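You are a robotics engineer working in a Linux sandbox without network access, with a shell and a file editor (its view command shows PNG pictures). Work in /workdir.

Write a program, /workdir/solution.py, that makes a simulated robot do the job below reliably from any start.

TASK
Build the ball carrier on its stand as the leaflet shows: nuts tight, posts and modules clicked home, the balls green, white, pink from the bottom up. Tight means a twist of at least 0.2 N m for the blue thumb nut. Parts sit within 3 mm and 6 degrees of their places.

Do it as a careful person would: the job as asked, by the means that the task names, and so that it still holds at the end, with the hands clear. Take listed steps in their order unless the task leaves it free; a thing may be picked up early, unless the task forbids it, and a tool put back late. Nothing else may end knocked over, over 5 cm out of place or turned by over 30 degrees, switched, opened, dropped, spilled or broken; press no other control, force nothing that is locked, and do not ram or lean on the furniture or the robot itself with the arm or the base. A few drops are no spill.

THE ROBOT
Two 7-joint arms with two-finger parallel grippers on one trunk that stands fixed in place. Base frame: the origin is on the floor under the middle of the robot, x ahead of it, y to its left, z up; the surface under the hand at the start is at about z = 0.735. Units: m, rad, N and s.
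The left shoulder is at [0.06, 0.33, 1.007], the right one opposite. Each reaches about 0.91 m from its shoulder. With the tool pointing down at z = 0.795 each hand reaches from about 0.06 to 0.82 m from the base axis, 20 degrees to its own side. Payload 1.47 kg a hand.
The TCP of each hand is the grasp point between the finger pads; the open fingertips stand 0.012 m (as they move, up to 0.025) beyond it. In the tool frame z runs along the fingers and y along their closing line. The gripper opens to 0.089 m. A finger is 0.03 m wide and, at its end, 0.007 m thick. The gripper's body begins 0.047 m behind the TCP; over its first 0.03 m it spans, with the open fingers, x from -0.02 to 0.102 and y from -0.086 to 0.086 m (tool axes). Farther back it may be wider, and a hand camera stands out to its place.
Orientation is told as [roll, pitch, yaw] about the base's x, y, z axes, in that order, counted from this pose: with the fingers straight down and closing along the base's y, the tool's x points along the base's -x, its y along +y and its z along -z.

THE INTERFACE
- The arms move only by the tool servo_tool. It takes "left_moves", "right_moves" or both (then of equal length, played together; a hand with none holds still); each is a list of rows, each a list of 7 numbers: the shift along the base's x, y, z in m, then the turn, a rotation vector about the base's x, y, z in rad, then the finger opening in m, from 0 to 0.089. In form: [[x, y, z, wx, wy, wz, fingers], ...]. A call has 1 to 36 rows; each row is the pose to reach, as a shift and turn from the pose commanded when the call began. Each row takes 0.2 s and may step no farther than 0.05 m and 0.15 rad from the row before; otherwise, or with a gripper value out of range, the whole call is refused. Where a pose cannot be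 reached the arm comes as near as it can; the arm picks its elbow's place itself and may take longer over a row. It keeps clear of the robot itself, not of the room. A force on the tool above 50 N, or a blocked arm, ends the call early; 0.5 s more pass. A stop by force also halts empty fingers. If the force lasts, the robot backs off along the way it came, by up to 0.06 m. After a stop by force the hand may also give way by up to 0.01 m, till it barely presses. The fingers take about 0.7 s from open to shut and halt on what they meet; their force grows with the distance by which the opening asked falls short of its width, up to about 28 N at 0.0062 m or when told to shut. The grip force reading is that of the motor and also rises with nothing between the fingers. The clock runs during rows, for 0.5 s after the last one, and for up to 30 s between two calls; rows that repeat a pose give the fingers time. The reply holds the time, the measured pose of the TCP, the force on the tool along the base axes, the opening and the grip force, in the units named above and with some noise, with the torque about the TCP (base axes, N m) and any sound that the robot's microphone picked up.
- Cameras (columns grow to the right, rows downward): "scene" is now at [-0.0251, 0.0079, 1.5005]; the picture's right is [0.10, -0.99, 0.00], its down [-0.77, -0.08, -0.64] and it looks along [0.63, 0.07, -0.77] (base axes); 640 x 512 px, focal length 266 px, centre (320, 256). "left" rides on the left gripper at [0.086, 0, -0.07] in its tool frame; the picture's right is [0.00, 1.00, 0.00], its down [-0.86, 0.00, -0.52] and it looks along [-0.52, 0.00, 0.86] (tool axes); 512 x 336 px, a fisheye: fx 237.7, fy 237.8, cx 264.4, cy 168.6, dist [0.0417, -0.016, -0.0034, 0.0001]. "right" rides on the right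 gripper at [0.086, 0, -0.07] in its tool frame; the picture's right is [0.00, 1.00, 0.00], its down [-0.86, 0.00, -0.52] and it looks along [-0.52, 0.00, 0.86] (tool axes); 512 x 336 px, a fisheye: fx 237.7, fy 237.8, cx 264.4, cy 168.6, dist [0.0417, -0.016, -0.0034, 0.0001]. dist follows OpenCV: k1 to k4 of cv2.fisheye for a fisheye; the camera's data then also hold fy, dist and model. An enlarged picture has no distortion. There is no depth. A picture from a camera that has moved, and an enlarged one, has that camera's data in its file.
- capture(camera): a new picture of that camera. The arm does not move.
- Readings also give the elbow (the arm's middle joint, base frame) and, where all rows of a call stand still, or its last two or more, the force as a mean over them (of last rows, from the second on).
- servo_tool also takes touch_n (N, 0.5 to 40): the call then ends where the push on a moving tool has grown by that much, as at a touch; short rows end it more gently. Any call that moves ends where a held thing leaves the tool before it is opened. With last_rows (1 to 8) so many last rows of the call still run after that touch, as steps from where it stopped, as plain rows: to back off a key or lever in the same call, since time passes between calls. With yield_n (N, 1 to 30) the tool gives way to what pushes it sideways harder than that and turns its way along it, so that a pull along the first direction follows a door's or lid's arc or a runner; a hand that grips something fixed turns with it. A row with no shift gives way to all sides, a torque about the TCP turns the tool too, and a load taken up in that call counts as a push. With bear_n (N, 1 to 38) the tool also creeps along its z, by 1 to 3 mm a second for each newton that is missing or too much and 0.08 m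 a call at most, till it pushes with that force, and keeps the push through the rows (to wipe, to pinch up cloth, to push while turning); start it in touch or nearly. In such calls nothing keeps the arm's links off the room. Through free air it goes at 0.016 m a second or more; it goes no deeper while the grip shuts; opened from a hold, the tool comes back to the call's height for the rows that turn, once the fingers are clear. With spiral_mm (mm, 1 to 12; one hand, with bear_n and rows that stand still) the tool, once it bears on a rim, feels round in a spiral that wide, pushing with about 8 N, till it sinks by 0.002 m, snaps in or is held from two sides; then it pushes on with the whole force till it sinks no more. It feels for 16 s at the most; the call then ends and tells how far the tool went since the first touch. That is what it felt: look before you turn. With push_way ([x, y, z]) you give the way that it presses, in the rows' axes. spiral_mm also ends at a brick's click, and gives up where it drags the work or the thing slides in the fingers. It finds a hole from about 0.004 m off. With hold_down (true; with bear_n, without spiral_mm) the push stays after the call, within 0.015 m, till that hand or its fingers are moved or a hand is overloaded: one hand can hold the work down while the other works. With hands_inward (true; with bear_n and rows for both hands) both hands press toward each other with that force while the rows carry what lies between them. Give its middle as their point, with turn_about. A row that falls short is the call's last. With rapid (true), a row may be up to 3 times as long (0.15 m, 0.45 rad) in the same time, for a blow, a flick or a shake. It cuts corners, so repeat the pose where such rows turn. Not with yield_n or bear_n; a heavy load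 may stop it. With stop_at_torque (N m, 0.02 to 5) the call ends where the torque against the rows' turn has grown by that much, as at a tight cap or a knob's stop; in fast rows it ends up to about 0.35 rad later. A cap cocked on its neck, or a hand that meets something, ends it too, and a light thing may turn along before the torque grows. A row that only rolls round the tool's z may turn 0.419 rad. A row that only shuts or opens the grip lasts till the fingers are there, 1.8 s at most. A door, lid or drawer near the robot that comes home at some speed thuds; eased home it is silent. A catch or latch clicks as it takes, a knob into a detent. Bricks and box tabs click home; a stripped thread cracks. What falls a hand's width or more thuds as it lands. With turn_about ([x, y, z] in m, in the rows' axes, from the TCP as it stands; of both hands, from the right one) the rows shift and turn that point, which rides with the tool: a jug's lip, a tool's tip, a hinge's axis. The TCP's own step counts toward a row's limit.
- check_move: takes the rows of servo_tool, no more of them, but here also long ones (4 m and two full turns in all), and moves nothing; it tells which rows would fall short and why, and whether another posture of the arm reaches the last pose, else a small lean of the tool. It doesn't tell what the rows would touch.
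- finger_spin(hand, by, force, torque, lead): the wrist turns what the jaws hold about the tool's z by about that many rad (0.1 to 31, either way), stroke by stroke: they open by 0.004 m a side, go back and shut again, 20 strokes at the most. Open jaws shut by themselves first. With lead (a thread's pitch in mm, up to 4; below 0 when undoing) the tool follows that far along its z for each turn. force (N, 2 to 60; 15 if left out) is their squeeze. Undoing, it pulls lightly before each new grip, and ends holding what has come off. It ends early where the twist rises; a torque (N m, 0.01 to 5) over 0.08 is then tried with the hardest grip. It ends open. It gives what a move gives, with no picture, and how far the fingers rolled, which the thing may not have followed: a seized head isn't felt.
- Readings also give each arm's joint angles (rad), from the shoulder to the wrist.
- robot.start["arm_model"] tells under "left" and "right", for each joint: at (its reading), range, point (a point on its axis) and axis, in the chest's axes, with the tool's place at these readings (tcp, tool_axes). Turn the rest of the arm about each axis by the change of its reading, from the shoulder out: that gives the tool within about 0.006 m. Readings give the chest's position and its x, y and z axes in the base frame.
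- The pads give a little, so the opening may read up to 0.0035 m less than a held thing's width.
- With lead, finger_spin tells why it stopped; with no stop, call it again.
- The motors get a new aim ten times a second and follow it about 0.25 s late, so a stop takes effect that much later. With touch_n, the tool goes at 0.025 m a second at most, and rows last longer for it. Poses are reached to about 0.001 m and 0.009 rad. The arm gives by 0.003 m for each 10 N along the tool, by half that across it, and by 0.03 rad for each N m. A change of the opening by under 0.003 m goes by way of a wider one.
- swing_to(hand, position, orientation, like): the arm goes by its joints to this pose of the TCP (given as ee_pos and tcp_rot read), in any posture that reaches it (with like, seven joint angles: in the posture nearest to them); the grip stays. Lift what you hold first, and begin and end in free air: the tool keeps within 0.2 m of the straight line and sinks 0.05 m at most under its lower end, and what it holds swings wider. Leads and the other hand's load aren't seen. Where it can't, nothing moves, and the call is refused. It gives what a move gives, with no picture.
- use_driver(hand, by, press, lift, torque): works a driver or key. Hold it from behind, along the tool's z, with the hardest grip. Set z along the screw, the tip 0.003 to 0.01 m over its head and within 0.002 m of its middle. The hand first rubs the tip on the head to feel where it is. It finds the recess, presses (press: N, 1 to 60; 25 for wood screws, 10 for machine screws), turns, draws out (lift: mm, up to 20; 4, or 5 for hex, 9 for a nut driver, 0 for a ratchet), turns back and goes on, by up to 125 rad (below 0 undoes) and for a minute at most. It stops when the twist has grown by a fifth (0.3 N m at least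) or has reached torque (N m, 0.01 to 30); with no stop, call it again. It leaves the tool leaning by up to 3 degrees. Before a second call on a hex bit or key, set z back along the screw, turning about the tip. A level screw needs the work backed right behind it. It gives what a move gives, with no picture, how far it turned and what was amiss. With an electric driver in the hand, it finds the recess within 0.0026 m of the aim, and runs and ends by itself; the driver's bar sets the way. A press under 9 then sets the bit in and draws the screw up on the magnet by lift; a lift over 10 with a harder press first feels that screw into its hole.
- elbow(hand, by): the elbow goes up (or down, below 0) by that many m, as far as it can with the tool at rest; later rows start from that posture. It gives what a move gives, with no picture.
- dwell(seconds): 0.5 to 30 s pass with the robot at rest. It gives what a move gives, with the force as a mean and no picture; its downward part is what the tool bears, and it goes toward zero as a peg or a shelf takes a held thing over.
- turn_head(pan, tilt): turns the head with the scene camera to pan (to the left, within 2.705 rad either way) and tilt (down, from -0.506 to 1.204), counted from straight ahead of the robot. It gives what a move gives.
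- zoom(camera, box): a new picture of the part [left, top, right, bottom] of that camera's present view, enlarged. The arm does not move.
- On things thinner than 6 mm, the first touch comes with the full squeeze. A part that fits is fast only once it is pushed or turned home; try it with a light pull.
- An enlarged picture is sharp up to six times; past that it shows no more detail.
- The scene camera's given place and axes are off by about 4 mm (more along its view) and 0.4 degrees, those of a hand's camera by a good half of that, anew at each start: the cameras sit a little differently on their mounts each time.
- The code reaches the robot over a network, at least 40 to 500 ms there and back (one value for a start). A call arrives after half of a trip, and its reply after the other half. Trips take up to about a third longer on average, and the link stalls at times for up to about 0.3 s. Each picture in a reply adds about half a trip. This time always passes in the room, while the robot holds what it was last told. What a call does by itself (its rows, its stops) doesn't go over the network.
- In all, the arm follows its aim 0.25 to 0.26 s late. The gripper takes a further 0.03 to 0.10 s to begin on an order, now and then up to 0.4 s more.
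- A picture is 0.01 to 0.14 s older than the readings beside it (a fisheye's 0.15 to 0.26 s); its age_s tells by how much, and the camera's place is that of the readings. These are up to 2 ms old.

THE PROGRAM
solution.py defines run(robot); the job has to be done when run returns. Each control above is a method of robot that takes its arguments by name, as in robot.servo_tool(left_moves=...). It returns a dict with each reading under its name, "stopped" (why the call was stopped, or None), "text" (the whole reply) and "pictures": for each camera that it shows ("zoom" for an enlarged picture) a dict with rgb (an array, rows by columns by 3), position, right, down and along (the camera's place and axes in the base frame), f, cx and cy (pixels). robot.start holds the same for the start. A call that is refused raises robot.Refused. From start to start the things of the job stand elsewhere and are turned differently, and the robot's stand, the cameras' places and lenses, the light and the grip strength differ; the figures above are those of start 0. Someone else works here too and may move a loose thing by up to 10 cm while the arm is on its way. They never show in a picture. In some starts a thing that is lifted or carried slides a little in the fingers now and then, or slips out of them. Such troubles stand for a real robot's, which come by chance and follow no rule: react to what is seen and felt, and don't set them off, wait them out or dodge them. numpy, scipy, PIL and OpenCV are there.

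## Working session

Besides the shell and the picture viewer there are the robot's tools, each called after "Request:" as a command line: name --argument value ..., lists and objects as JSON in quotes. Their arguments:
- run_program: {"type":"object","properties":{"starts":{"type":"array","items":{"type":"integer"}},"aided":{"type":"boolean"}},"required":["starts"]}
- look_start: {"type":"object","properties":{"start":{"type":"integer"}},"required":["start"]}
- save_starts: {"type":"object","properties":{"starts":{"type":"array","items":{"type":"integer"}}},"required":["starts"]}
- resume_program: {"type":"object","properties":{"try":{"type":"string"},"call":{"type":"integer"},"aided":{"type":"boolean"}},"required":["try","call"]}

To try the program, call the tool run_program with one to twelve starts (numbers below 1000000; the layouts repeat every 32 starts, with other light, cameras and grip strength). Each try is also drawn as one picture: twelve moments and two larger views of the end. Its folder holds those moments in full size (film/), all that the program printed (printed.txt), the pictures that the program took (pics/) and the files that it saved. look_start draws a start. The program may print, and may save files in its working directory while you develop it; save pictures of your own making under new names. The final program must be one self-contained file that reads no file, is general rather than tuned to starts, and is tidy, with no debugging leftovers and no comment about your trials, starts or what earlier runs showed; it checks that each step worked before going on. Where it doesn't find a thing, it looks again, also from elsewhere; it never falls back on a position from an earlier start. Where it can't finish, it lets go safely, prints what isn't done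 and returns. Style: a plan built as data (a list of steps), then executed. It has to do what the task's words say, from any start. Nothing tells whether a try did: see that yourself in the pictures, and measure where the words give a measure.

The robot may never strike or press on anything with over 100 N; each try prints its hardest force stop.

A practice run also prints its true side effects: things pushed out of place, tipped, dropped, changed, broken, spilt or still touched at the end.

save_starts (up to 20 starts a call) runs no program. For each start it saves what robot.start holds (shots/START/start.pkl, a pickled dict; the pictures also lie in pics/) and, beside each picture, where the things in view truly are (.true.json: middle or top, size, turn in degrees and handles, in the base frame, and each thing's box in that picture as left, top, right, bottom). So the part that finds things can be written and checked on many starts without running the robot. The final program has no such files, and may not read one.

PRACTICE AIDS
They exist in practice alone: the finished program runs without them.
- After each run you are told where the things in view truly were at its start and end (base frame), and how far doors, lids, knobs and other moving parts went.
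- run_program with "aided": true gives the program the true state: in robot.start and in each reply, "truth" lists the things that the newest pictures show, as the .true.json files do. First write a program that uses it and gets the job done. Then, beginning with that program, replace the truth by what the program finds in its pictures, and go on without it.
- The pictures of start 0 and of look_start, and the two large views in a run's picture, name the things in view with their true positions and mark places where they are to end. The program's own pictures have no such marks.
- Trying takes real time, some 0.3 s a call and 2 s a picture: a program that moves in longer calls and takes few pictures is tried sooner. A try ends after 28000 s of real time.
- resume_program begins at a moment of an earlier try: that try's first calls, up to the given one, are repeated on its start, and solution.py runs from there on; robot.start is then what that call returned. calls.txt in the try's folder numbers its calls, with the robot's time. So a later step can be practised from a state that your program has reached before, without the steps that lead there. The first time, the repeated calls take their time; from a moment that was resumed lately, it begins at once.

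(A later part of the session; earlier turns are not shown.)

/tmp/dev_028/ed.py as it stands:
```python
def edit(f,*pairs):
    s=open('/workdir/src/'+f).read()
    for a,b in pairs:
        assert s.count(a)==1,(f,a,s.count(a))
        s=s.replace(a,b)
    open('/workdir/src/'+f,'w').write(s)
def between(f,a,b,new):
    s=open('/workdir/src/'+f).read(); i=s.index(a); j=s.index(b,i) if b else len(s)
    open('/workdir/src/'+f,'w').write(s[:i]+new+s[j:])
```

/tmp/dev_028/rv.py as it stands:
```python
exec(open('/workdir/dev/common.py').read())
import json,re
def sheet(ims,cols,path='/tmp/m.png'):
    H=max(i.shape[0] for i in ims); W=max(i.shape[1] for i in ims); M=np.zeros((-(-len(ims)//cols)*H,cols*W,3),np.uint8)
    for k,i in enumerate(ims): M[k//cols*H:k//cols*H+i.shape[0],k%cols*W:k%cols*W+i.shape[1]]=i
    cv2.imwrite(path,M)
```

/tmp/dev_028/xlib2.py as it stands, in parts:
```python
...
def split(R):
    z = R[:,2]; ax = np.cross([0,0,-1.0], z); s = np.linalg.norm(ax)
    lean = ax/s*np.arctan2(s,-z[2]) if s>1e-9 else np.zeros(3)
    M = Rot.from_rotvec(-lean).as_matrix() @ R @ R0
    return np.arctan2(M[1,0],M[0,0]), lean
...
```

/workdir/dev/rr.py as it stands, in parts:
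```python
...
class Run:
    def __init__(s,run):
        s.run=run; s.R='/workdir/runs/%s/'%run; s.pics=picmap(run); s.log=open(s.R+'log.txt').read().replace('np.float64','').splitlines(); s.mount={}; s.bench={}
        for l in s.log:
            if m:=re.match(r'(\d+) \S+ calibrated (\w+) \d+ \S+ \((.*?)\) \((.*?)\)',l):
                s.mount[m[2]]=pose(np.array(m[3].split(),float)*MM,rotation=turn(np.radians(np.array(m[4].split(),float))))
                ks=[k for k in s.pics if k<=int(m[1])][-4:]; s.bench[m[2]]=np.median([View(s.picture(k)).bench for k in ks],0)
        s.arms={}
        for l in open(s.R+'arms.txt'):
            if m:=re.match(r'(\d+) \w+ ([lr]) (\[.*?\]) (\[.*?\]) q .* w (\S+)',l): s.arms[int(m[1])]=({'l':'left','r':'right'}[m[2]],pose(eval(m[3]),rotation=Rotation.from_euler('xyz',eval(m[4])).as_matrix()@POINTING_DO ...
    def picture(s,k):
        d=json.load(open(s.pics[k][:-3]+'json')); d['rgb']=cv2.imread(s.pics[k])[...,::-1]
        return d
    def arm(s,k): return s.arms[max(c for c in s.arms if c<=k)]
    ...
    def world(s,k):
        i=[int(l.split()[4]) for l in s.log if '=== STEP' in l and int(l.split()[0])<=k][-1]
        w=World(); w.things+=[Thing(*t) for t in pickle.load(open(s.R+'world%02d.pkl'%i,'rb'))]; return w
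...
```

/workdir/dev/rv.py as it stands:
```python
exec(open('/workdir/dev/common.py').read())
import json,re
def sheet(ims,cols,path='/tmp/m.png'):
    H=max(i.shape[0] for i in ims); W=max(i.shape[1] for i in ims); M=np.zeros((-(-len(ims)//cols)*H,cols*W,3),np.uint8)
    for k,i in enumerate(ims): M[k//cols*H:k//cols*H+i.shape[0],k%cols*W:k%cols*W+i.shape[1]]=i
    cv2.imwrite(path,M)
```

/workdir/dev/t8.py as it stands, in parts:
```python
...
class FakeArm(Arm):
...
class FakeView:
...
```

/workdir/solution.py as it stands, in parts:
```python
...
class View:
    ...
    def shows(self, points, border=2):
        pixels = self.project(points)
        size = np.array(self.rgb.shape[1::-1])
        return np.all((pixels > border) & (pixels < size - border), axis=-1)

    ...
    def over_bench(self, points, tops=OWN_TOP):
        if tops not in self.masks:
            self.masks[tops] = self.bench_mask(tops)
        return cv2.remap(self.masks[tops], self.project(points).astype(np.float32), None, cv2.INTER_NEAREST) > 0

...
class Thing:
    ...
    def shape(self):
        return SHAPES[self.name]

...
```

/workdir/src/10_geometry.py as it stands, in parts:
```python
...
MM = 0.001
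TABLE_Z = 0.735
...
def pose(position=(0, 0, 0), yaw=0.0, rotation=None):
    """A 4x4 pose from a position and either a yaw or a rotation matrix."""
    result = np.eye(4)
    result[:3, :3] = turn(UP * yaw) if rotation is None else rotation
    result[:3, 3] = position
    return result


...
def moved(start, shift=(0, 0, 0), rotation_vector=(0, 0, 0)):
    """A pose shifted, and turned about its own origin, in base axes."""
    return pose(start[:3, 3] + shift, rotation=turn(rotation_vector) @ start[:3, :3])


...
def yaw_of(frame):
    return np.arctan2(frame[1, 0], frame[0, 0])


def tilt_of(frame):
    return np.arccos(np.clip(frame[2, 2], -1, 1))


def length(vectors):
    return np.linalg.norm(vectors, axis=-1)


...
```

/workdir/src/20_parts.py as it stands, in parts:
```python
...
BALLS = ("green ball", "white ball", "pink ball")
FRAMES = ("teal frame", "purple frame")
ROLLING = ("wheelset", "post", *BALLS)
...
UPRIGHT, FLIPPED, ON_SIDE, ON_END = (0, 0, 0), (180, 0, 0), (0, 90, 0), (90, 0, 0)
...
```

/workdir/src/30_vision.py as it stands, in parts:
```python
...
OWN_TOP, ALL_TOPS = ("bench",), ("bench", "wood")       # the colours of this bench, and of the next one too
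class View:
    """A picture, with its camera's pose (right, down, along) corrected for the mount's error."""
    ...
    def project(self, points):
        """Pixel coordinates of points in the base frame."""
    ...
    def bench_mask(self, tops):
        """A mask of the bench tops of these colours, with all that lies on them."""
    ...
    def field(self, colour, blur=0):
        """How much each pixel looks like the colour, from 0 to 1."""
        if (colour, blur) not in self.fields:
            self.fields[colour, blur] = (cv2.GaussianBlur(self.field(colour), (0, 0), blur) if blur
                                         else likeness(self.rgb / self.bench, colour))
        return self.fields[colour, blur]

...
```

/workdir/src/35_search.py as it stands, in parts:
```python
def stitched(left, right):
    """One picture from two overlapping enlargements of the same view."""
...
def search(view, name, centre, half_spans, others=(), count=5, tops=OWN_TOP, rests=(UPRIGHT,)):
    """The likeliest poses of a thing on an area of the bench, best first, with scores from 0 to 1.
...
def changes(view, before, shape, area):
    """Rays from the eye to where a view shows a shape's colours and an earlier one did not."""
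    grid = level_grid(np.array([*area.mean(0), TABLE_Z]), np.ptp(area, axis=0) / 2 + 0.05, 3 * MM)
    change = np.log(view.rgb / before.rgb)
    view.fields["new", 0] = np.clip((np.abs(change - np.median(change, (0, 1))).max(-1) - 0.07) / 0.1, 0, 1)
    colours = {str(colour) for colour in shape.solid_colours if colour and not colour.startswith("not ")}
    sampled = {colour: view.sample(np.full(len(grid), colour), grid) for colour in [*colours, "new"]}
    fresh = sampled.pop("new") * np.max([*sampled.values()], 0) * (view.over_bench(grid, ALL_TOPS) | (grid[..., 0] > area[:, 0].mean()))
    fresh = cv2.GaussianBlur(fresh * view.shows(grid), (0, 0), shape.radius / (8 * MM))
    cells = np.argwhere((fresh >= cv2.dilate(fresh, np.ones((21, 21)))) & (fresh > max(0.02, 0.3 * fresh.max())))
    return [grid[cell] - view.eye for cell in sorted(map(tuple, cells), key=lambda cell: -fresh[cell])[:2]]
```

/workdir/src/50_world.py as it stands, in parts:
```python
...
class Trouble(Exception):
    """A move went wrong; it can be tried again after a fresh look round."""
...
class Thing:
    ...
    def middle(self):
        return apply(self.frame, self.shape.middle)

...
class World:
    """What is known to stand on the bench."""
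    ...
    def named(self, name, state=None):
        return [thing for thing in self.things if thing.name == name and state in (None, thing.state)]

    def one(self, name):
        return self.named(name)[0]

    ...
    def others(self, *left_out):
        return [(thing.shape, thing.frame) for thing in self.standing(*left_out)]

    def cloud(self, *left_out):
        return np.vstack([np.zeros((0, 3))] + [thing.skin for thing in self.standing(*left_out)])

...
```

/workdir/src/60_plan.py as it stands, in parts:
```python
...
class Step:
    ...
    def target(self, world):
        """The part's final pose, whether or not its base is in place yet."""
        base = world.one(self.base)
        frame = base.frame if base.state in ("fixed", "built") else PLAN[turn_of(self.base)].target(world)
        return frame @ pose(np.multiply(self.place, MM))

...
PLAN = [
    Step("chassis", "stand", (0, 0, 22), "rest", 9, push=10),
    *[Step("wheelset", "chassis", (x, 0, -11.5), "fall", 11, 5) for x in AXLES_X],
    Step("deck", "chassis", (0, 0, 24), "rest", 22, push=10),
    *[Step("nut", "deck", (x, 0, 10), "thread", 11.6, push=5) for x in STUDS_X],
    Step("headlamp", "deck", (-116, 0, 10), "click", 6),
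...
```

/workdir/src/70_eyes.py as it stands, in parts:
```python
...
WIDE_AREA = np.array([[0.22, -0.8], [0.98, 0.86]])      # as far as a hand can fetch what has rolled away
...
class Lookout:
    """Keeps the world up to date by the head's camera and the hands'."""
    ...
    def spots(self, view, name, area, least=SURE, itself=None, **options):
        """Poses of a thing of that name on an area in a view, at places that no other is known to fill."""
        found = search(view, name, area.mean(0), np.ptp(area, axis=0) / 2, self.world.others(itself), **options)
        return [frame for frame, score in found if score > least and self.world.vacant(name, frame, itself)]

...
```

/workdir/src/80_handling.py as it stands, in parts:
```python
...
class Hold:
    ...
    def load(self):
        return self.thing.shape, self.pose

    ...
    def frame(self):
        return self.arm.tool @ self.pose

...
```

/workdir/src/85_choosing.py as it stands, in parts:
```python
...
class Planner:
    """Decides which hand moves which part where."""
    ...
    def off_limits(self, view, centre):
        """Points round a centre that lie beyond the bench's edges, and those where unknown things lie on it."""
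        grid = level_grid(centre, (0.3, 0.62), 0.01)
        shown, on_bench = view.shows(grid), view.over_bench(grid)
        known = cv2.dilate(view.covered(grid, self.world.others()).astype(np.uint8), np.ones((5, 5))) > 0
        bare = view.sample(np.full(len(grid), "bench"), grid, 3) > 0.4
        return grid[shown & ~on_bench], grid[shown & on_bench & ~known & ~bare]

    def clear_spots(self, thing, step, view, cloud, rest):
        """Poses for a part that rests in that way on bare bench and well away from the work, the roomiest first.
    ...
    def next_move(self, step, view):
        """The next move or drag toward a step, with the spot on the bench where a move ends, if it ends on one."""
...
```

```bash
cd /workdir; cat > /tmp/c1.py <<'EOF'
exec(open('/workdir/dev/t8.py').read().split("if __name__=='__main__':\n  arms")[0])
exec(open('/workdir/dev/rr.py').read().split("\n",2)[2])
def head(r,k): return View(stitched(r.picture(k-1),r.picture(k)))
ims=[]
for s in (112,100,96,111):
    r=Run('031_start%d'%s); v=head(r,8); w=World(); w.things+=[Thing(*t) for t in pickle.load(open(r.R+'world00.pkl','rb'))]
    st=w.one('stand').frame[:3,3]
    L=Lookout(None,w,None); L.view=v
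    gears=w.named('gear'); [w.things.remove(g) for g in gears]
    t0=time.time(); f=L.spots(v,'gear',WIDE_AREA); print(s,'gear',[((x[:3,3]-st)/MM).round() for x in f],'%.1fs'%(time.time()-t0),len(gears))
    P=Planner(w,[FakeArm('left'),FakeArm('right')])
    c=st+[-0.1,0.03,0]
    b,u=P.off_limits(v,c)
    im=np.ascontiguousarray(v.picture['rgb'][...,::-1].astype(np.uint8))
    for q in v.project(b): cv2.circle(im,tuple(q.astype(int)),1,(0,0,255),-1)
    for q in v.project(u): cv2.circle(im,tuple(q.astype(int)),2,(255,0,255),-1)
    for name in ('deck','nut','chassis'):
        th=w.named(name)[0]
        sp=list(islice(P.clear_spots(th,PLAN[0],v,w.cloud(th),UPRIGHT),40)); print('  ',name,len(sp),[(x[:2,3]/MM).round().tolist() for x in sp[:3]])
        if name=='deck':
            for x in sp[:10]: cv2.circle(im,tuple(v.project(x[None,:3,3])[0].astype(int)),5,(0,255,0),-1)
    ims.append(cv2.resize(im,None,fx=.7,fy=.7,interpolation=cv2.INTER_AREA))
sheet(ims,2)
EOF
python /tmp/c1.py 2>&1 | tail -30
```

```text
112 gear [array([-77., 518.,   0.])] 1.0s 0
   deck 0 []
   nut 28 [[352.0, -10.0], [392.0, -50.0], [352.0, -90.0]]
   chassis 2 [[472.0, 476.0], [472.0, 464.0]]
100 gear [array([-91., 498.,  -0.])] 0.4s 0
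   deck 2 [[504.0, 129.0], [504.0, 129.0]]
   nut 31 [[404.0, 249.0], [404.0, -171.0], [464.0, 229.0]]
   chassis 6 [[544.0, 475.0], [544.0, 463.0], [510.0, 589.0]]
96 gear [array([-73., 516.,   0.])] 0.5s 1
   deck 2 [[422.0, 579.0], [422.0, 579.0]]
   nut 24 [[422.0, 59.0], [402.0, -261.0], [382.0, 19.0]]
   chassis 2 [[402.0, 585.0], [402.0, 573.0]]
111 gear [array([-79., 508.,   0.])] 0.8s 1
   deck 6 [[473.0, -38.0], [473.0, -38.0], [453.0, -98.0]]
   nut 24 [[453.0, -178.0], [433.0, -38.0], [433.0, -98.0]]
   chassis 6 [[593.0, 428.0], [593.0, 416.0], [433.0, 508.0]]
Traceback (most recent call last):
  File "/tmp/c1.py", line 23, in <module>
    sheet(ims,2)
    ^^^^^
NameError: name 'sheet' is not defined
```

```bash
cd /workdir; cat dev/dl.py | head -30; sed -i "s#^sheet(ims,2)#h=min(i.shape[0] for i in ims); w_=min(i.shape[1] for i in ims); ims=[i[:h,:w_] for i in ims]; cv2.imwrite('/tmp/m.png',np.vstack([np.hstack(ims[:2]),np.hstack(ims[2:])]))#" /tmp/c1.py; python /tmp/c1.py 2>&1 | tail -1
```

```text
exec(open('/workdir/dev/rv.py').read())
def drops(run='019'):
    for f in sorted(glob.glob('/workdir/runs/%s_*/drops.pkl'%run)):
        for i,r in enumerate(pickle.load(open(f,'rb'))):
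            name=r['name']; key={'green ball':'green','white ball':'white','pink ball':'pink','headlamp':'lamp'}.get(name,name)
            c=sorted([t for t in r['truth'] if key in t['name']],key=lambda t:length(np.array(t['centre'])[:2]-r['at'][:2]))
            r['true']=c[0] if c else None; r['id']='%s.%d'%(f.split('start')[1][:2],i); yield r
def mkview(s):
    v=View(s['picture'],s['mount'],s['bench'])
    if s['tool'] is not None: v.jaws=[(jaws_shape(89),s['tool']),(PALM,s['tool'])]
    return v
import time
def log(*a): pass
   chassis 6 [[593.0, 428.0], [593.0, 416.0], [433.0, 508.0]]
```

View /tmp/m.png

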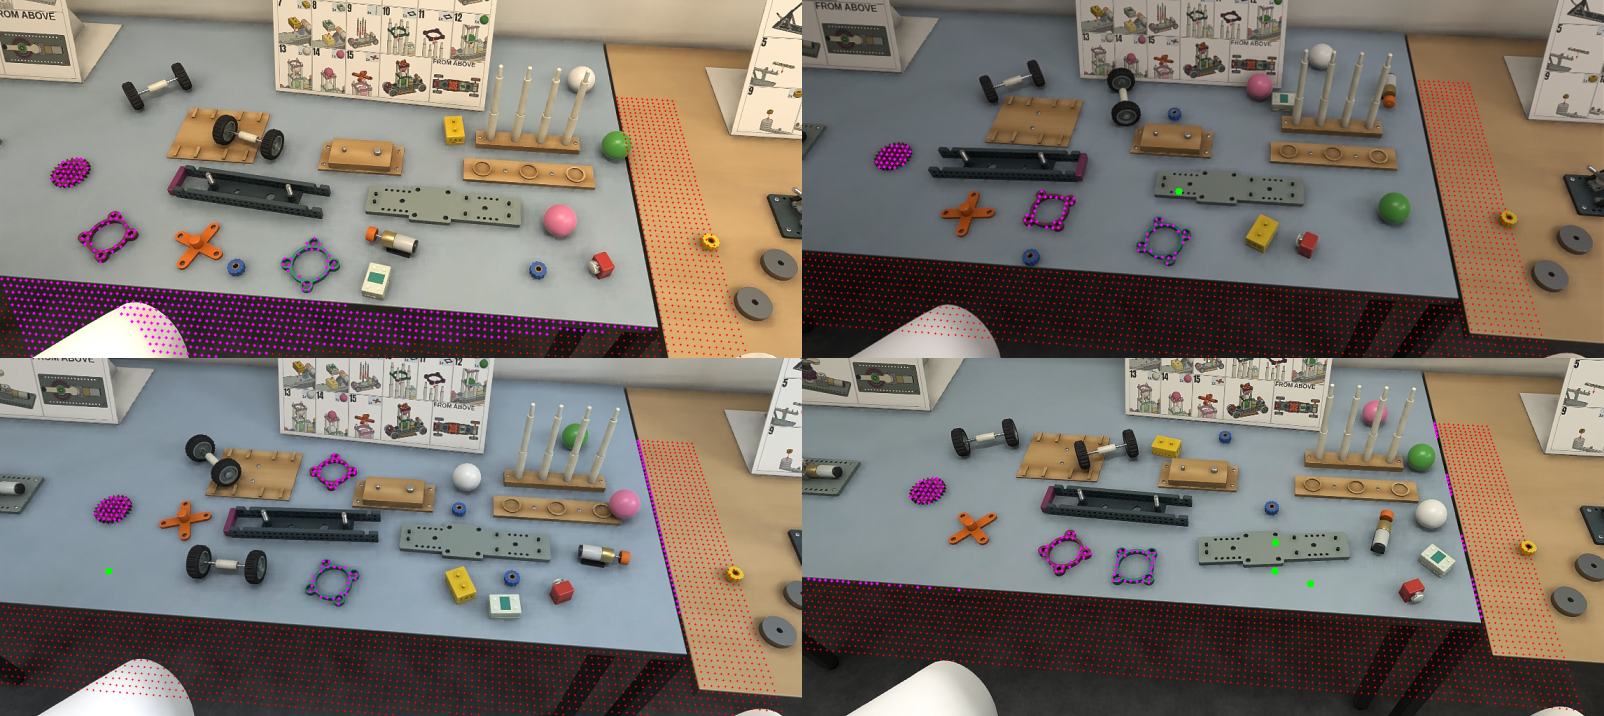

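```bash
cd /workdir; sed -n 1,110p src/30_vision.py; grep -E "STEP|MOVE|TROUBLE" runs/031_start112/log.txt | sed 's/np.float64//g' | cut -c1-150 | head -12; grep -n "def others" -A8 src/50_world.py
```

```text
# ------------------------------------------------------------------ vision

# Warmth (log red/blue) and greenness of each colour, counted from the bench top's own,
# and the range of its brightness as a multiple of the bench top's.
COLOURS = {
    "yellow": (1.30, 0.42, 0.3, 9), "orange": (1.35, 0.02, 0.3, 9), "red": (1.10, -0.40, 0.2, 9),
    "purple": (0.30, -0.43, 0.1, 0.85), "pink": (0.41, -0.31, 0.55, 9),
    "green": (0.25, 0.44, 0.2, 9), "teal": (-0.28, 0.28, 0.15, 9), "blue": (-0.60, -0.03, 0.15, 9),
    "wood": (0.70, 0.06, 0.3, 9), "brass": (0.62, 0.13, 0.3, 9), "cream": (0.26, 0.025, 0.55, 9),
    "white": (0.18, 0.0, 0.6, 9), "pale": (0.19, 0.06, 0.5, 9), "grey": (0.12, 0.05, 0.5, 9),
}
GREEN_WEIGHT = 1.5
OWN_TOP, ALL_TOPS = ("bench",), ("bench", "wood")       # the colours of this bench, and of the next one too


class View:
    """A picture, with its camera's pose (right, down, along) corrected for the mount's error."""

    def __init__(self, picture, mount=None, bench=None):
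        self.picture = picture
        axes = np.column_stack([picture["right"], picture["down"], picture["along"]])
        self.given = squared(pose(picture["position"], rotation=axes))
        self.remount(np.eye(4) if mount is None else mount)
        self.rgb = cv2.GaussianBlur(picture["rgb"].astype(np.float32), (0, 0), 0.7) + 8
        self.bench = self.bench_colour() if bench is None else bench
        self.fields, self.masks = {}, {}
        self.jaws = []

    def remount(self, mount):
        self.frame = self.given @ mount
        self.eye = self.frame[:3, 3]

    def bench_colour(self):
        """The colour of the bench top, which is the bluish part of a wide picture."""
        pixels = self.rgb[::4, ::4].reshape(-1, 3)
        pixels = pixels[pixels.mean(1) > 0.55 * np.percentile(pixels.mean(1), 80)]
        blueness = pixels[:, 2] / pixels[:, 0]
        low, high = np.percentile(blueness, [72, 92])
        return np.median(pixels[(blueness >= low) & (blueness <= high)], axis=0)

    def project(self, points):
        """Pixel coordinates of points in the base frame."""
        picture = self.picture
        local = (points - self.eye) @ self.frame[:3, :3]
        scale = 1 / np.maximum(local[..., 2], 1e-6)
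        if picture.get("model") == "fisheye":
            off = np.maximum(length(local[..., :2]), 1e-9)
            angle = np.arctan2(off, local[..., 2])
            scale = angle * np.polyval([*picture["dist"][::-1], 1], angle ** 2) / off
        focal = [picture["f"], picture.get("fy", picture["f"])]
        return local[..., :2] * scale[..., None] * focal + [picture["cx"], picture["cy"]]

    def shows(self, points, border=2):
        pixels = self.project(points)
        size = np.array(self.rgb.shape[1::-1])
        return np.all((pixels > border) & (pixels < size - border), axis=-1)

    def covered(self, points, others):
        """Which of the points, all at one height, fall on other things that are not far below them."""
        mask = np.zeros(self.rgb.shape[:2], np.uint8)
        for shape, frame in others:
            for solid in shape.solids:
                skin = apply(frame, solid_skin(solid, max(solid.half) / 3))
                if not solid.bore and skin[:, 2].max() > points[..., 2].min() - 0.012 and self.shows(skin).any():
                    cv2.fillConvexPoly(mask, cv2.convexHull(self.project(skin).astype(np.int32)), 1)
        return cv2.remap(mask, self.project(points).astype(np.float32), None, cv2.INTER_NEAREST) > 0

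    def bench_mask(self, tops):
        """A mask of the bench tops of these colours, with all that lies on them."""
        coloured = sum(self.field(colour, 3) for colour in tops) > 0.7
        _, labels, stats, _ = cv2.connectedComponentsWithStats(coloured.astype(np.uint8))
        large = 1 + np.flatnonzero(stats[1:, cv2.CC_STAT_AREA] > 0.01 * labels.size)
        mask = np.zeros(labels.shape, np.uint8)
        if len(large):
            cv2.fillConvexPoly(mask, cv2.convexHull(cv2.findNonZero(np.isin(labels, large).astype(np.uint8))), 1)
        return cv2.dilate(mask, np.ones((9, 9)))

    def over_bench(self, points, tops=OWN_TOP):
        if tops not in self.masks:
            self.masks[tops] = self.bench_mask(tops)
        return cv2.remap(self.masks[tops], self.project(points).astype(np.float32), None, cv2.INTER_NEAREST) > 0

    def pixel_size(self, point):
        return length(point - self.eye) / self.picture["f"]

    def field(self, colour, blur=0):
        """How much each pixel looks like the colour, from 0 to 1."""
        if (colour, blur) not in self.fields:
            self.fields[colour, blur] = (cv2.GaussianBlur(self.field(colour), (0, 0), blur) if blur
                                         else likeness(self.rgb / self.bench, colour))
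        return self.fields[colour, blur]

    def sample(self, colours, points, blur=0):
        """The fields' values at the points, whose first axis goes with the colours."""
        pixels = (self.project(points) - 0.5).astype(np.float32).reshape(len(points), -1, 2)
        values = np.zeros(pixels.shape[:2], np.float32)
        for colour in set(colours):
            rows = colours == colour
            values[rows] = cv2.remap(self.field(colour, blur), pixels[rows], None,
                                     cv2.INTER_LINEAR, borderMode=cv2.BORDER_REPLICATE)
        return values.reshape(points.shape[:-1])


def likeness(relative, colour):
    if colour.startswith("not "):
        return 1 - likeness(relative, colour[4:])
    bright = relative.mean(-1)
    if colour == "shade":
        return -np.log(bright).astype(np.float32)
    if colour == "chrome":
36 t85 === STEP 0 chassis real 110
40 t92 MOVE wheelset left 0 0.00 [584.0 366.1 0.3 y163.4] to [392.2 -49.7 0.3 y0.0] (0, 90, 0, 0, (0.0), (5.5))
58 t133 MOVE deck left 0 0.40 [478.9 7.1 0.0 y-91.5] to [472.2 630.3 -0.0 y90.0] (1, 0, 0, 0, (0.0), (5.0))
84 t197 MOVE deck left 0 1.17 [451.2 637.4 4.7 y106.9 t2.4,-7.7] to [472.2 630.3 -0.0 y90.0] (2, 0, 0, 0, (0.0), (5.0))
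116 t319 MOVE deck left -1 0.51 [461.5 633.5 5.9 y95.7 t1.8,-8.2] to [472.2 630.3 -0.0 y90.0] (0, 0, 0, 0, (0.0), (5.0))
147 t443 MOVE deck left -1 0.55 [472.8 633.9 6.1 y98.1 t2.2,-8.6] to [472.2 630.3 -0.0 y90.0] (0, 0, 0, 0, (0.0), (5.0))
182 t579 MOVE deck left -1 0.45 [471.3 631.9 6.2 y94.2 t1.6,-8.3] to [472.2 630.3 -0.0 y90.0] (0, 0, 0, 0, (0.0), (5.0))
215 t706 MOVE deck left 1 0.42 [471.6 635.2 5.9 y92.1 t1.2,-8.5] to [472.2 630.3 -0.0 y90.0] (0, 180, 0, 0, (0.0), (5.0))
249 t837 MOVE deck left 1 0.27 [473.0 631.9 6.1 y90.0 t1.4,-7.2] to [472.2 630.3 -0.0 y90.0] (0, 180, 0, 0, (0.0), (5.0))
281 t956 MOVE deck left 1 0.30 [474.4 631.0 5.9 y90.5 t1.3,-7.4] to [472.2 630.3 -0.0 y90.0] (0, 180, 0, 0, (0.0), (5.0))
314 t1082 MOVE deck left 1 0.31 [474.1 631.4 6.1 y90.4 t1.3,-7.5] to [472.2 630.3 -0.0 y90.0] (0, 180, 0, 0, (0.0), (5.0))
346 t1212 MOVE deck left 1 0.31 [473.9 630.8 6.1 y90.8 t1.4,-7.5] to [472.2 630.3 -0.0 y90.0] (0, 180, 0, 0, (0.0), (5.0))
60:    def others(self, *left_out):
61-        return [(thing.shape, thing.frame) for thing in self.standing(*left_out)]
62-
63-    def cloud(self, *left_out):
64-        return np.vstack([np.zeros((0, 3))] + [thing.skin for thing in self.standing(*left_out)])
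65-
66-    def vacant(self, name, frame, itself=None):
67-        """Whether a thing of that name could be at that pose without being, or being in, another."""
68-        body, middle = apply(frame, SHAPES[name].skin[::5]), apply(frame, SHAPES[name].middle)
```

```bash
cd /workdir; cat > /tmp/c2.py <<'EOF'
exec(open('/workdir/dev/t8.py').read().split("if __name__=='__main__':\n  arms")[0])
exec(open('/workdir/dev/rr.py').read().split("\n",2)[2])
def head(r,k): return View(stitched(r.picture(k-1),r.picture(k)))
r=Run('031_start112'); v=head(r,58); w=World(); w.things+=[Thing(*t) for t in pickle.load(open(r.R+'world00.pkl','rb'))]
st=w.one('stand').frame[:3,3]
L=Lookout(None,w,None); L.view=v
w.things.append(Thing('gear',L.spots(v,'gear',WIDE_AREA)[0],'fixed'))
ws=min(w.named('wheelset'),key=lambda t:length(t.middle[:2]-[0.584,0.366])); ws.frame=pose([0.392,-0.0497,0.7353])
P=Planner(w,[FakeArm('left'),FakeArm('right')])
th=w.one('deck')
sp=list(islice(P.clear_spots(th,PLAN[0],v,w.cloud(th),UPRIGHT),40)); print(len(sp),[(x[:2,3]/MM).round().tolist()+[round(np.degrees(yaw_of(x)))] for x in sp[:6]])
for i in range(4):
    m,s=P.next_move(PLAN[0],v); print(type(m).__name__,m.thing.name,m.arm.side,m.cost,None if s is None else (s[:3,3]/MM).round(), getattr(m,'shift',None))
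    if s is None: break
    m.thing.frame=s
im=np.ascontiguousarray(v.picture['rgb'][...,::-1].astype(np.uint8))
mask=v.bench_mask(OWN_TOP); f=(v.field('bench',3)*255).astype(np.uint8)
im[mask==0]//=3
cv2.imwrite('/tmp/m.png',np.vstack([im,np.dstack([f]*3)]))
EOF
python /tmp/c2.py 2>&1 | tail -30; sed -n 110,135p src/30_vision.py
```

```text
0 []
Touch deck left 0.0 None [-0.02 -0.01  0.  ]
    if colour == "chrome":
        grain = np.abs(np.log(bright) - cv2.GaussianBlur(np.log(bright), (0, 0), 3))
        return np.clip(cv2.GaussianBlur(grain, (0, 0), 2) / 0.06, 0, 1).astype(np.float32) * likeness(relative, "not red")
    red, green, blue = np.moveaxis(np.log(relative), -1, 0)
    warm, greenish = red - blue, GREEN_WEIGHT * (green - (red + blue) / 2)
    if colour == "bench":
        return ((np.hypot(warm, greenish) < 0.11) & (bright > 0.5)).astype(np.float32)
    if colour == "dark":
        return (np.clip((0.85 - bright) / 0.55, 0, 1)
                * np.clip((0.55 - np.hypot(warm, greenish)) / 0.2, 0, 1)).astype(np.float32)
    a, b, darkest, brightest = COLOURS[colour]
    b *= GREEN_WEIGHT
    strength = np.hypot(a, b)
    along = (warm * a + greenish * b) / strength
    aside = (warm * b - greenish * a) / (0.3 * np.maximum(along, strength) + 0.03)
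    result = np.clip(along / strength, 0, 1) * np.exp(-aside ** 4)
    result *= np.clip((1.45 * strength + 0.15 - along) / 0.1, 0, 1)
    result *= np.clip((bright - darkest) / 0.1, 0, 1) * np.clip((brightest - bright) / 0.2, 0, 1)
    return result.astype(np.float32)


def outline(view, shape, frame, others=()):
    """Points, outward normals and colours of the edges of a shape that a view should show."""
    cores, tangents, first, second, rounding, colours, marks = shape.edges
    cores = apply(frame, cores)
    tangents, first, second = (v @ frame[:3, :3].T for v in (tangents, first, second))
```

View /tmp/m.png

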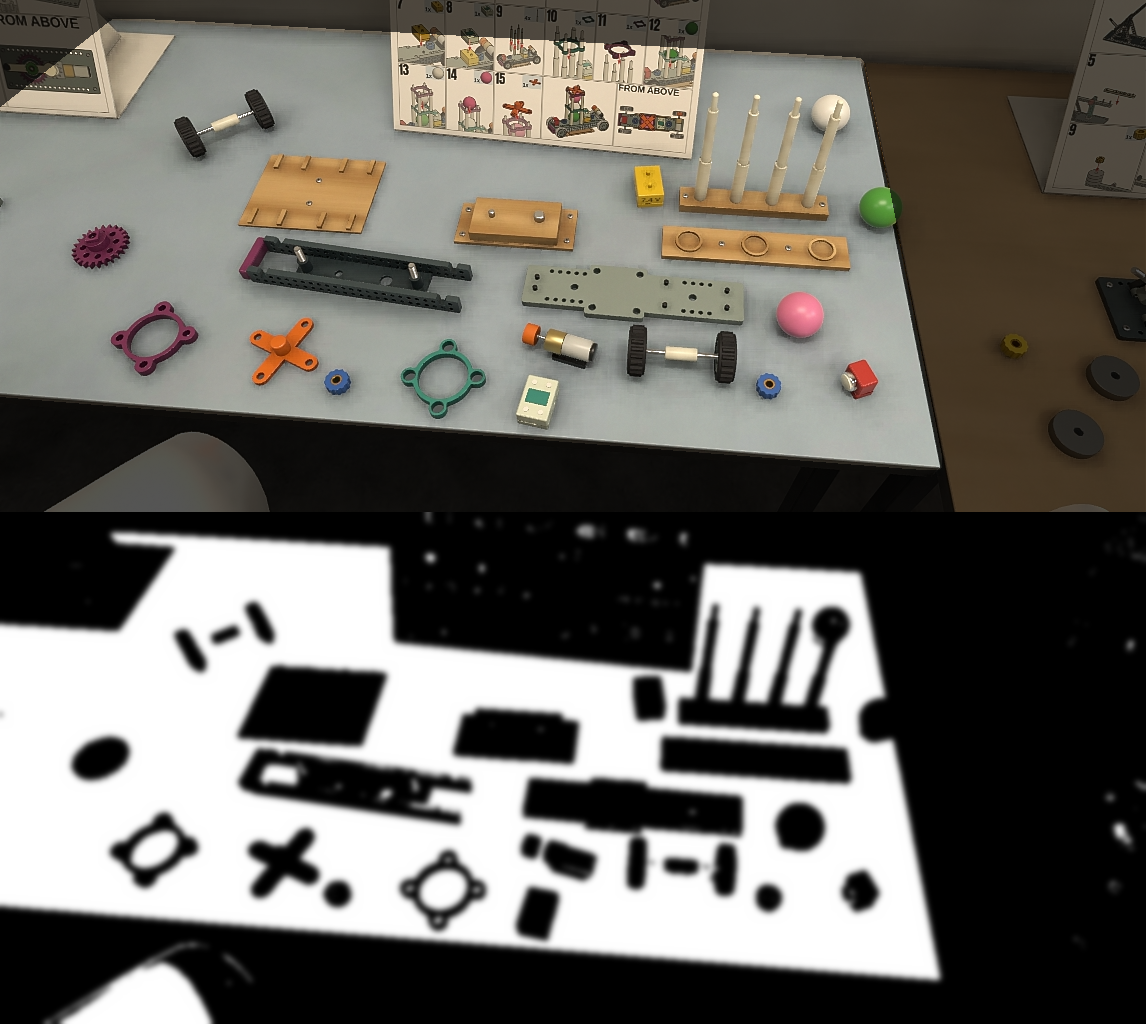

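```bash
cd /workdir; sed -i 's/stats\[1:, cv2.CC_STAT_AREA\] > 0.01 \* labels.size/stats[1:, cv2.CC_STAT_AREA] > 0.03 * labels.size/' src/30_vision.py; grep -n "0.03 \* labels" src/30_vision.py; cat src/90_build.py; cat > /tmp/c3.py <<'EOF'
exec(open('/workdir/dev/t8.py').read().split("if __name__=='__main__':\n  arms")[0])
exec(open('/workdir/dev/rr.py').read().split("\n",2)[2])
def head(r,k): return View(stitched(r.picture(k-1),r.picture(k)))
r=Run('031_start112'); v=head(r,8); w=World(); w.things+=[Thing(*t) for t in pickle.load(open(r.R+'world00.pkl','rb'))]
st=w.one('stand').frame[:3,3]
L=Lookout(None,w,None); L.view=v
w.things.append(Thing('gear',L.spots(v,'gear',WIDE_AREA)[0],'fixed'))
P=Planner(w,[FakeArm('left'),FakeArm('right')])
view=FakeView(st)
for stp in PLAN[:6]:
    for i in range(8):
        m,s=P.next_move(stp,view); print(stp.part,'|',type(m).__name__,m.thing.name,m.arm.side,round(m.cost,1),None if s is None else (s[:3,3]/MM).round(), getattr(m,'shift',None))
        if isinstance(m,Touch): m.thing.frame=moved(m.thing.frame,m.shift); P.cleared[stp,m.thing]+=1; continue
        if s is None: break
        m.thing.frame=s; P.cleared[stp,m.thing]+=1
    m.thing.frame=stp.target(w); m.thing.state='built'; m.thing.step=stp
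EOF
python /tmp/c3.py 2>&1 | tail -30
```

```text
72:        large = 1 + np.flatnonzero(stats[1:, cv2.CC_STAT_AREA] > 0.03 * labels.size)
# ---------------------------------------------------------------- building

MOVES = 24      # the most that one step may take, with all clearing and trying again
TROUBLES = 9    # the most that may go wrong in one step


class Builder:
    """Works through the plan."""

    def __init__(self, robot):
        self.link, self.world = Link(robot), World()
        self.mover = Mover(self.link, self.world)
        self.lookout = Lookout(self.link, self.world, self.mover)
        self.planner = Planner(self.world, self.mover.arms)
        self.handler = Handler(self.link, self.world, self.mover, self.lookout)
        self.unheard = 0        # joints that were never heard to snap again

    def persist(self, attempt, *arguments):
        """Repeat an attempt till it tells that it is through; after a trouble of any kind, get clear first."""
        troubles, pending = 0, False
        for arm in self.mover.arms:
            arm.shunned.clear()
        for _ in range(MOVES):
            try:
                if pending:
                    self.handler.recover()
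                    pending = False
                if attempt(*arguments):
                    return
            except Exception as trouble:
                log("TROUBLE", trouble, odd(trouble))
                troubles, pending = troubles + 1, True
                if troubles >= TROUBLES:
                    raise Trouble(trouble) from trouble
        raise Trouble("it took too many moves")

    def unfinished(self):
        return [step for step in PLAN if not self.world.built(step)]

    def advance(self, step):
        """Make the next move toward a step. Tells whether another step is due after that."""
        self.secure()
        if self.unfinished()[:1] == [step]:
            self.move_toward(step)
            self.secure()
        return self.unfinished()[:1] != [step]

    def secure(self):
        """If a joint was heard to come apart, press on the clicked parts, the latest first, till it snaps again."""
        def clicked():
            return [thing for step in PLAN[::-1] if step.joint == "click" and (thing := self.world.built(step))]

        for thing in clicked():
            top = apply(thing.frame, UP * thing.shape.high[2])
            if self.link.clicks < len(clicked()) and (touch := self.planner.touching(thing, top)):
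                self.handler.press(touch)
        self.unheard += max(0, len(clicked()) - self.link.clicks)
        self.link.clicks = max(self.link.clicks, len(clicked()))

    def move_toward(self, step):
        """Look round, then mount the step's part, or make room for that, or pick up what has fallen."""
        world, handler = self.world, self.handler
        self.lookout.refresh()
        place = step.target(world)
        for thing in world.named(step.part, "loose"):
            if step.joint == "thread" and step.fits(thing.frame, place, ENGAGED / MM):
                return self.retighten(thing, step)
            if step.fits(thing.frame, place):
                thing.frame, thing.state, thing.step = place, "built", step
                return
        move, spot = self.planner.next_move(step, self.lookout.view)
        if isinstance(move, Touch):
            log("DRAG", move.thing.name, move.arm.side, move.cost, move.thing.frame, move.tool, move.shift / MM)
            self.planner.cleared[step, move.thing] += 1
            return handler.drag(move)
        log("MOVE", move.thing.name, move.arm.side, round(np.degrees(np.arcsin((move.thing.frame @ move.pick.tool)[2, 0]))), move.cost, move.thing.frame, "to", spot, move.pick.kind)
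        goal = move.thing.frame @ move.pick.tool
        try:
            hold = handler.grip(move)
            goal = (step.berth(world).frame if spot is None else spot) @ move.place.tool
            if spot is None:
                handler.mount(hold, step)
                handler.leave(hold, step)
            else:
                self.planner.tried.append((move.thing, apply(spot, move.thing.shape.middle)))
                handler.put_down(hold, spot)
                self.planner.cleared[step, move.thing] += 1
        except Exception:
            if move.thing.state != "lost" and not (handler.hold and not handler.hold.gripped):
                move.arm.shunned.append(goal)
            raise

    def retighten(self, nut, step):
        """Spin down a nut that sits on its stud already."""
        nut.frame = pose(nut.frame[:3, 3])
        move = Picker(self.mover.arms, nut, self.world.cloud(nut)).best(Berth(nut.frame, spun=True))
        if move is None:
            raise Trouble("no hand can turn the nut")
        hold = self.handler.grip(move)
        self.handler.tighten(hold, step.target(self.world))
        self.handler.leave(hold, step)

    def withdraw(self):
        """Set down whatever is still held, and take both hands away."""
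        handler = self.handler
        for action in (handler.recover, handler.abandon, *(partial(self.mover.park, arm) for arm in self.mover.arms)):
            try:
                action()
            except Exception as trouble:
                print(f"While getting clear: {trouble}.")


def run(robot):
    builder = Builder(robot)
    try:
        builder.persist(builder.lookout.survey)
        for _ in range(2 * len(PLAN)):
            for step in builder.unfinished()[:1]:
                builder.persist(builder.advance, step)
    except Trouble as trouble:
        print(f"Stopped, because {trouble}.")
    builder.withdraw()
    missing = [step.part for step in builder.unfinished()]
    print(f"Not mounted: {', '.join(missing)}." if missing else "The ball carrier is built.")
    if builder.unheard:
        print("A post or module may not be clicked home.")
chassis | Move wheelset left 0.0 [392. -50. 735.] None
chassis | Touch deck left 0.0 None [-0.02 -0.01  0.  ]
chassis | Move chassis left 0.0 None None
wheelset | Move wheelset left 1.4 None None
wheelset | Move wheelset left 0.6 None None
deck | Move deck left 0.0 None None
nut | Move nut left 0.5 None None
nut | Move nut left 0.0 None None
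```

```bash
cd /workdir; cat > /tmp/c4.py <<'EOF'
exec(open('/workdir/dev/t8.py').read().split("if __name__=='__main__':\n  arms")[0])
exec(open('/workdir/dev/rr.py').read().split("\n",2)[2])
def head(r,k): return View(stitched(r.picture(k-1),r.picture(k)))
r=Run('031_start100'); v=head(r,807); w=r.world(807)
L=Lookout(None,w,None); L.view=v
th=w.one('white ball'); th.state='lost'
t0=time.time(); print([(f[:3,3]/MM).round() for f in L.spots(v,'white ball',WIDE_AREA,0.45,th,tops=ALL_TOPS)], time.time()-t0)
print([((f[:3,3]/MM).round(),round(s,2)) for f,s in search(v,'white ball',WIDE_AREA.mean(0),np.ptp(WIDE_AREA,axis=0)/2,w.others(th),tops=ALL_TOPS)])
ks=[k for k in sorted(r.pics) if k<807 and 'zoom' in r.pics[k] and r.picture(k)['position'][2]>1.4]
print(ks[-20:])
for k in ks[-21::2][:10]:
    try:
        b=head(r,k if k-1 in ks else k+1)
        print(k,[ (v.eye+ray*(TABLE_Z+0.015-v.eye[2])/ray[2]).round(3)[:2].tolist() for ray in changes(v,b,th.shape,WIDE_AREA)])
    except Exception as e: print(k,e)
im=np.ascontiguousarray(v.picture['rgb'][...,::-1].astype(np.uint8)); cv2.imwrite('/tmp/m.png',im)
# hooked frame
T=pickle.load(open('/workdir/runs/031_start96/fail14.pkl','rb'))
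w=World()
for n,f,s,e in T:
    t=Thing(n,f,s); t.examined=e; w.things.append(t)
P=Planner(w,[FakeArm('left'),FakeArm('right')]); th=w.one('teal frame'); print(th.state,th.astray,(th.frame[:3,3]/MM).round(),np.degrees(tilt_of(th.frame)))
for t,st in zip([t for t in w.things if t.state=='built' and t.name=='deck'],[PLAN[3]]): t.step=st
for t in w.things:
    if t.state=='built': t.step=[s for s in PLAN if s.part==t.name][0]
t0=time.time()
try:
    m,s=P.next_move(PLAN[14],FakeView(w.one('stand').frame[:3,3])); print(type(m).__name__,m.thing.name,m.arm.side,m.cost,s,getattr(m,'pick',None) and m.pick.kind,time.time()-t0)
except Exception as e: print('ERR',e)
EOF
python /tmp/c4.py 2>&1 | cut -c1-250 | tail -30
```

```text
[array([ 667., -539.,  735.]), array([ 373., -450.,  735.]), array([ 440., -506.,  735.])] 0.8391609191894531
[(array([875., 758., 735.]), 0.6), (array([ 667., -539.,  735.]), 0.56), (array([ 373., -450.,  735.]), 0.49), (array([ 440., -506.,  735.]), 0.49), (array([ 922., -631.,  735.]), 0.3)]
[485, 628, 629, 648, 649, 661, 662, 677, 678, 706, 707, 726, 727, 752, 753, 779, 780, 797, 798, 806]
484 [[0.77, 0.25], [0.767, 0.188]]
628 [[0.77, 0.25], [0.767, 0.188]]
648 [[0.77, 0.25], [0.747, 0.185]]
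661 [[0.767, 0.25], [0.749, 0.185]]
677 [[0.767, 0.25], [0.749, 0.185]]
706 [[0.747, 0.185], [0.661, 0.165]]
726 [[0.832, 0.259], [0.782, 0.194]]
752 [[0.832, 0.262], [0.882, 0.209]]
779 [[0.726, 0.224], [0.655, 0.215]]
797 [[1.008, 0.241]]
loose True [587. 154. 791.] 36.36662158478367
Move teal frame right 9.176333550794928 [[ 1.    0.    0.    0.44]
 [ 0.    1.    0.   -0.06]
 [ 0.    0.    1.    0.73]
 [ 0.    0.    0.    1.  ]] (1, 45, 0, 10, np.float64(0.0), np.float64(2.64)) 0.47329139709472656
```

View /tmp/m.png

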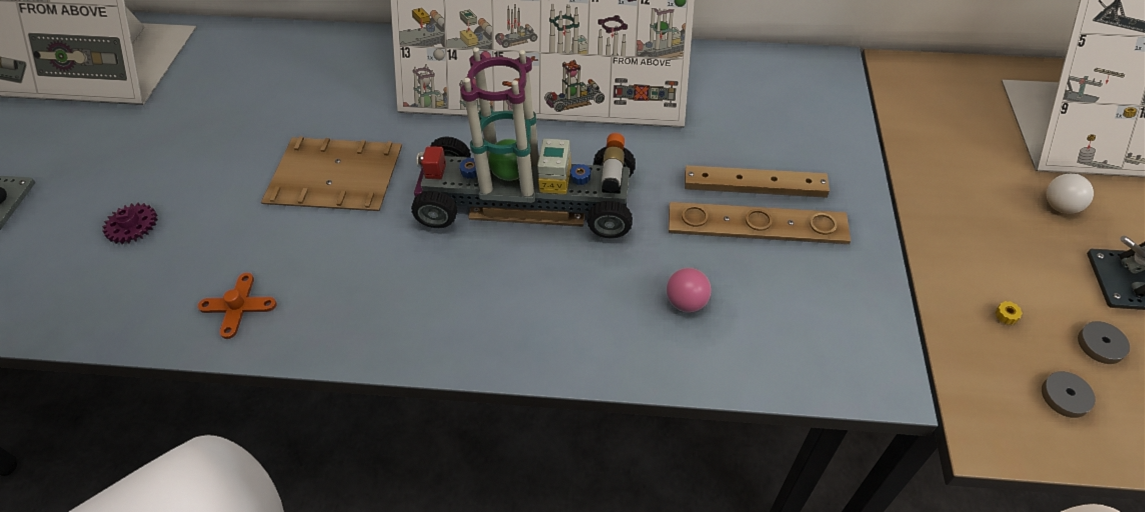

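```bash
cd /workdir; cat > /tmp/e.py <<'EOF'
exec(open('/workdir/dev/ed.py').read())
edit('90_build.py',('''                    raise Trouble(trouble) from trouble
''','''                    raise Trouble(trouble) from trouble
                print(f"Trying again, because {trouble}.")
'''))
EOF
python /tmp/e.py; awk 'length>125 {print FILENAME": "FNR": "length}' src/*.py | grep -v "log(" | head -30; cat dev/final.py; cat dev/mk.py; cat dev/r1.py
```

```text
src/20_parts.py: 59: 128
src/30_vision.py: 150: 128
src/35_search.py: 176: 136
src/50_world.py: 194: 126
src/70_eyes.py: 74: 131
src/70_eyes.py: 181: 132
src/70_eyes.py: 309: 131
src/80_handling.py: 84: 194
src/80_handling.py: 139: 132
src/85_choosing.py: 55: 127
src/85_choosing.py: 240: 128
src/90_build.py: 77: 181
# builds the final solution.py: src/*.py without the log lines
import glob,re,ast,py_compile
s='\n\n'.join(open(f).read().rstrip('\n')+'\n' for f in sorted(glob.glob('/workdir/src/*.py')))
s=''.join(l for l in s.splitlines(True) if not re.match(r'\s*log\(',l))
s=s.replace('except self.link.robot.Refused as refusal:','except self.link.robot.Refused:')
assert 'log(' not in s.replace('np.log(','')
open('/workdir/solution.py','w').write(s); py_compile.compile('/workdir/solution.py',doraise=True)
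print(len(s.splitlines()),'lines; longest',max(map(len,s.splitlines())))
# usage: mk.py runfile SEED [DROP LOOSE]  -> solution.py (dev build)
import sys,glob,py_compile
rf,last=sys.argv[1],int(sys.argv[2])
s='\n\n'.join(open(f).read() for f in sorted(glob.glob('/workdir/src/*.py'))+['/workdir/dev/devlog.py',rf])+f'\nLAST={last}\n'
if len(sys.argv)>3: s+=f'DROP={sys.argv[3]}\nLOOSE={sys.argv[4]}\n'
open('/workdir/solution.py','w').write(s); py_compile.compile('/workdir/solution.py',doraise=True)
import random
STOP=99; DROP=0.0; LOOSE=0.0
_H={'row':None,'rng':None,'b':None}
_grip=Handler.grip
def _grip2(self,move):
    hold=_grip(self,move)
    _H['row']=_H['rng'].randint(3,34) if _H['rng'].random()<DROP*(0.3 if 'ball' in hold.thing.name or hold.thing.name in ('wheelset','chassis','deck') else 4 if hold.thing.name=='post' else 1) else None
    return hold
Handler.grip=_grip2
_lead=Mover.lead
def _lead2(self,arm,way):
    k,hold=_H['row'],_H['b'].handler.hold
    if hold and k is not None:
        _H['row']=None; k=min(k,len(way)-2); rows=[]
        for i,t in enumerate(way[:k+2]):
            rows.append([*map(float,t[:3,3]-arm.aim[:3,3]),*map(float,turn_between(arm.aim,t)),arm.opening if i<k else min(OPEN,arm.width+0.012)])
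        if max(length(np.array(r[3:6])) for r in rows)<2.8:
            log('DROP',hold.thing.name,k,way[k]@hold.pose); print('test drop',hold.thing.name,end='; ')
            self.link.call('servo_tool',**{arm.side+'_moves':rows}); arm.aim=arm.tool; arm.opening=rows[-1][-1]
            raise Trouble('test drop')
    _lead(self,arm,way)
Mover.lead=_lead2
_click=Handler.click
def _click2(self,hold,step,place,attempt):
    if attempt==0 and _H['rng'].random()<LOOSE:
        c=self.link.clicks
        if self.lower(hold,place,2.5*MM)<3.4*MM and self.link.clicks==c: log('LOOSE',hold.thing.name); print('test loose',hold.thing.name,end='; '); return True
        if self.link.clicks>c: return True
    return _click(self,hold,step,place,attempt)
Handler.click=_click2
def run(robot):
    b=_H['b']=Builder(robot); i=-1; _H['rng']=random.Random(float(robot.start['left_ee_pos'][0])+LAST)
    skipped=[]; un=b.unfinished; b.unfinished=lambda:[s for s in un() if s not in skipped]
    try:
        b.persist(b.lookout.survey)
        for _ in range(40):
            if not b.unfinished() or PLAN.index(b.unfinished()[0])>=STOP: break
            i=PLAN.index(b.unfinished()[0])
            log('=== STEP',i,PLAN[i].part,'real',round(time.time()-_L['t0']))
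            pickle.dump([(t.name,t.frame,t.state) for t in b.world.things],open('world%02d.pkl'%i,'wb'))
            try: b.persist(b.advance,PLAN[i])
            except Trouble as e:
                pickle.dump([(t.name,t.frame,t.state,t.examined) for t in b.world.things],open('fail%02d.pkl'%i,'wb'))
                if i not in (1,2,4,5,6,7,9,16,17,18) or len(skipped)>1: raise
                print('skipped',i,e); b.handler.recover(); skipped.append(PLAN[i])
                b.world.things[:]=[t for t in b.world.things if t.state!='lost']
        print('all done')
    except Trouble as e: print('stopped at',i,e)
    except Exception:
        import traceback; log(traceback.format_exc()); print('CRASH at',i,traceback.format_exc()[-200:])
    try: b.withdraw(); b.lookout.overview()
    except Exception as e: print('end',repr(e))
    print('calls',_L['n'],'real',round(time.time()-_L['t0']),'clicks',b.link.clicks,'unheard',b.unheard)
```

```bash
cd /workdir; time timeout 500 python dev/t21.py 6,8 8 2>&1 | cut -c1-200 | tail -24
```

```text
6 headlamp failed 0/8 31s worst 14s 
8 battery failed 0/8 40s worst 15s 
real	1m11.828s
user	1m10.690s
sys	0m0.570s
```

```bash
cd /workdir; cat > /tmp/e.py <<'EOF'
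exec(open('/workdir/dev/ed.py').read())
edit('35_search.py',('''    fresh = sampled.pop("new") * np.max([*sampled.values()], 0) * (view.over_bench(grid, ALL_TOPS) | (grid[..., 0] > area[:, 0].mean()))
    fresh = cv2.GaussianBlur(fresh * view.shows(grid), (0, 0), shape.radius / (8 * MM))
''','''    watched = view.shows(grid) & (view.over_bench(grid, ALL_TOPS) | (grid[..., 0] > area[:, 0].mean()))
    fresh = sampled.pop("new") * np.max([*sampled.values()], 0) * watched
    fresh = cv2.GaussianBlur(fresh, (0, 0), shape.radius / (8 * MM))
'''))
EOF
python /tmp/e.py; sed -n 165,182p src/35_search.py; python dev/mk.py dev/r1.py 12 0 0; echo "STOP=2" >> solution.py
```

```text
    score, frame = tried[0]
    return (frame, fit(views, shape, frame, FREE, others, (2,), play=1.1)[1]) if score > 0 else (None, 0.0)


def changes(view, before, shape, area):
    """Rays from the eye to where a view shows a shape's colours and an earlier one did not."""
    grid = level_grid(np.array([*area.mean(0), TABLE_Z]), np.ptp(area, axis=0) / 2 + 0.05, 3 * MM)
    change = np.log(view.rgb / before.rgb)
    view.fields["new", 0] = np.clip((np.abs(change - np.median(change, (0, 1))).max(-1) - 0.07) / 0.1, 0, 1)
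    colours = {str(colour) for colour in shape.solid_colours if colour and not colour.startswith("not ")}
    sampled = {colour: view.sample(np.full(len(grid), colour), grid) for colour in [*colours, "new"]}
    watched = view.shows(grid) & (view.over_bench(grid, ALL_TOPS) | (grid[..., 0] > area[:, 0].mean()))
    fresh = sampled.pop("new") * np.max([*sampled.values()], 0) * watched
    fresh = cv2.GaussianBlur(fresh, (0, 0), shape.radius / (8 * MM))
    cells = np.argwhere((fresh >= cv2.dilate(fresh, np.ones((21, 21)))) & (fresh > max(0.02, 0.3 * fresh.max())))
    return [grid[cell] - view.eye for cell in sorted(map(tuple, cells), key=lambda cell: -fresh[cell])[:2]]
```

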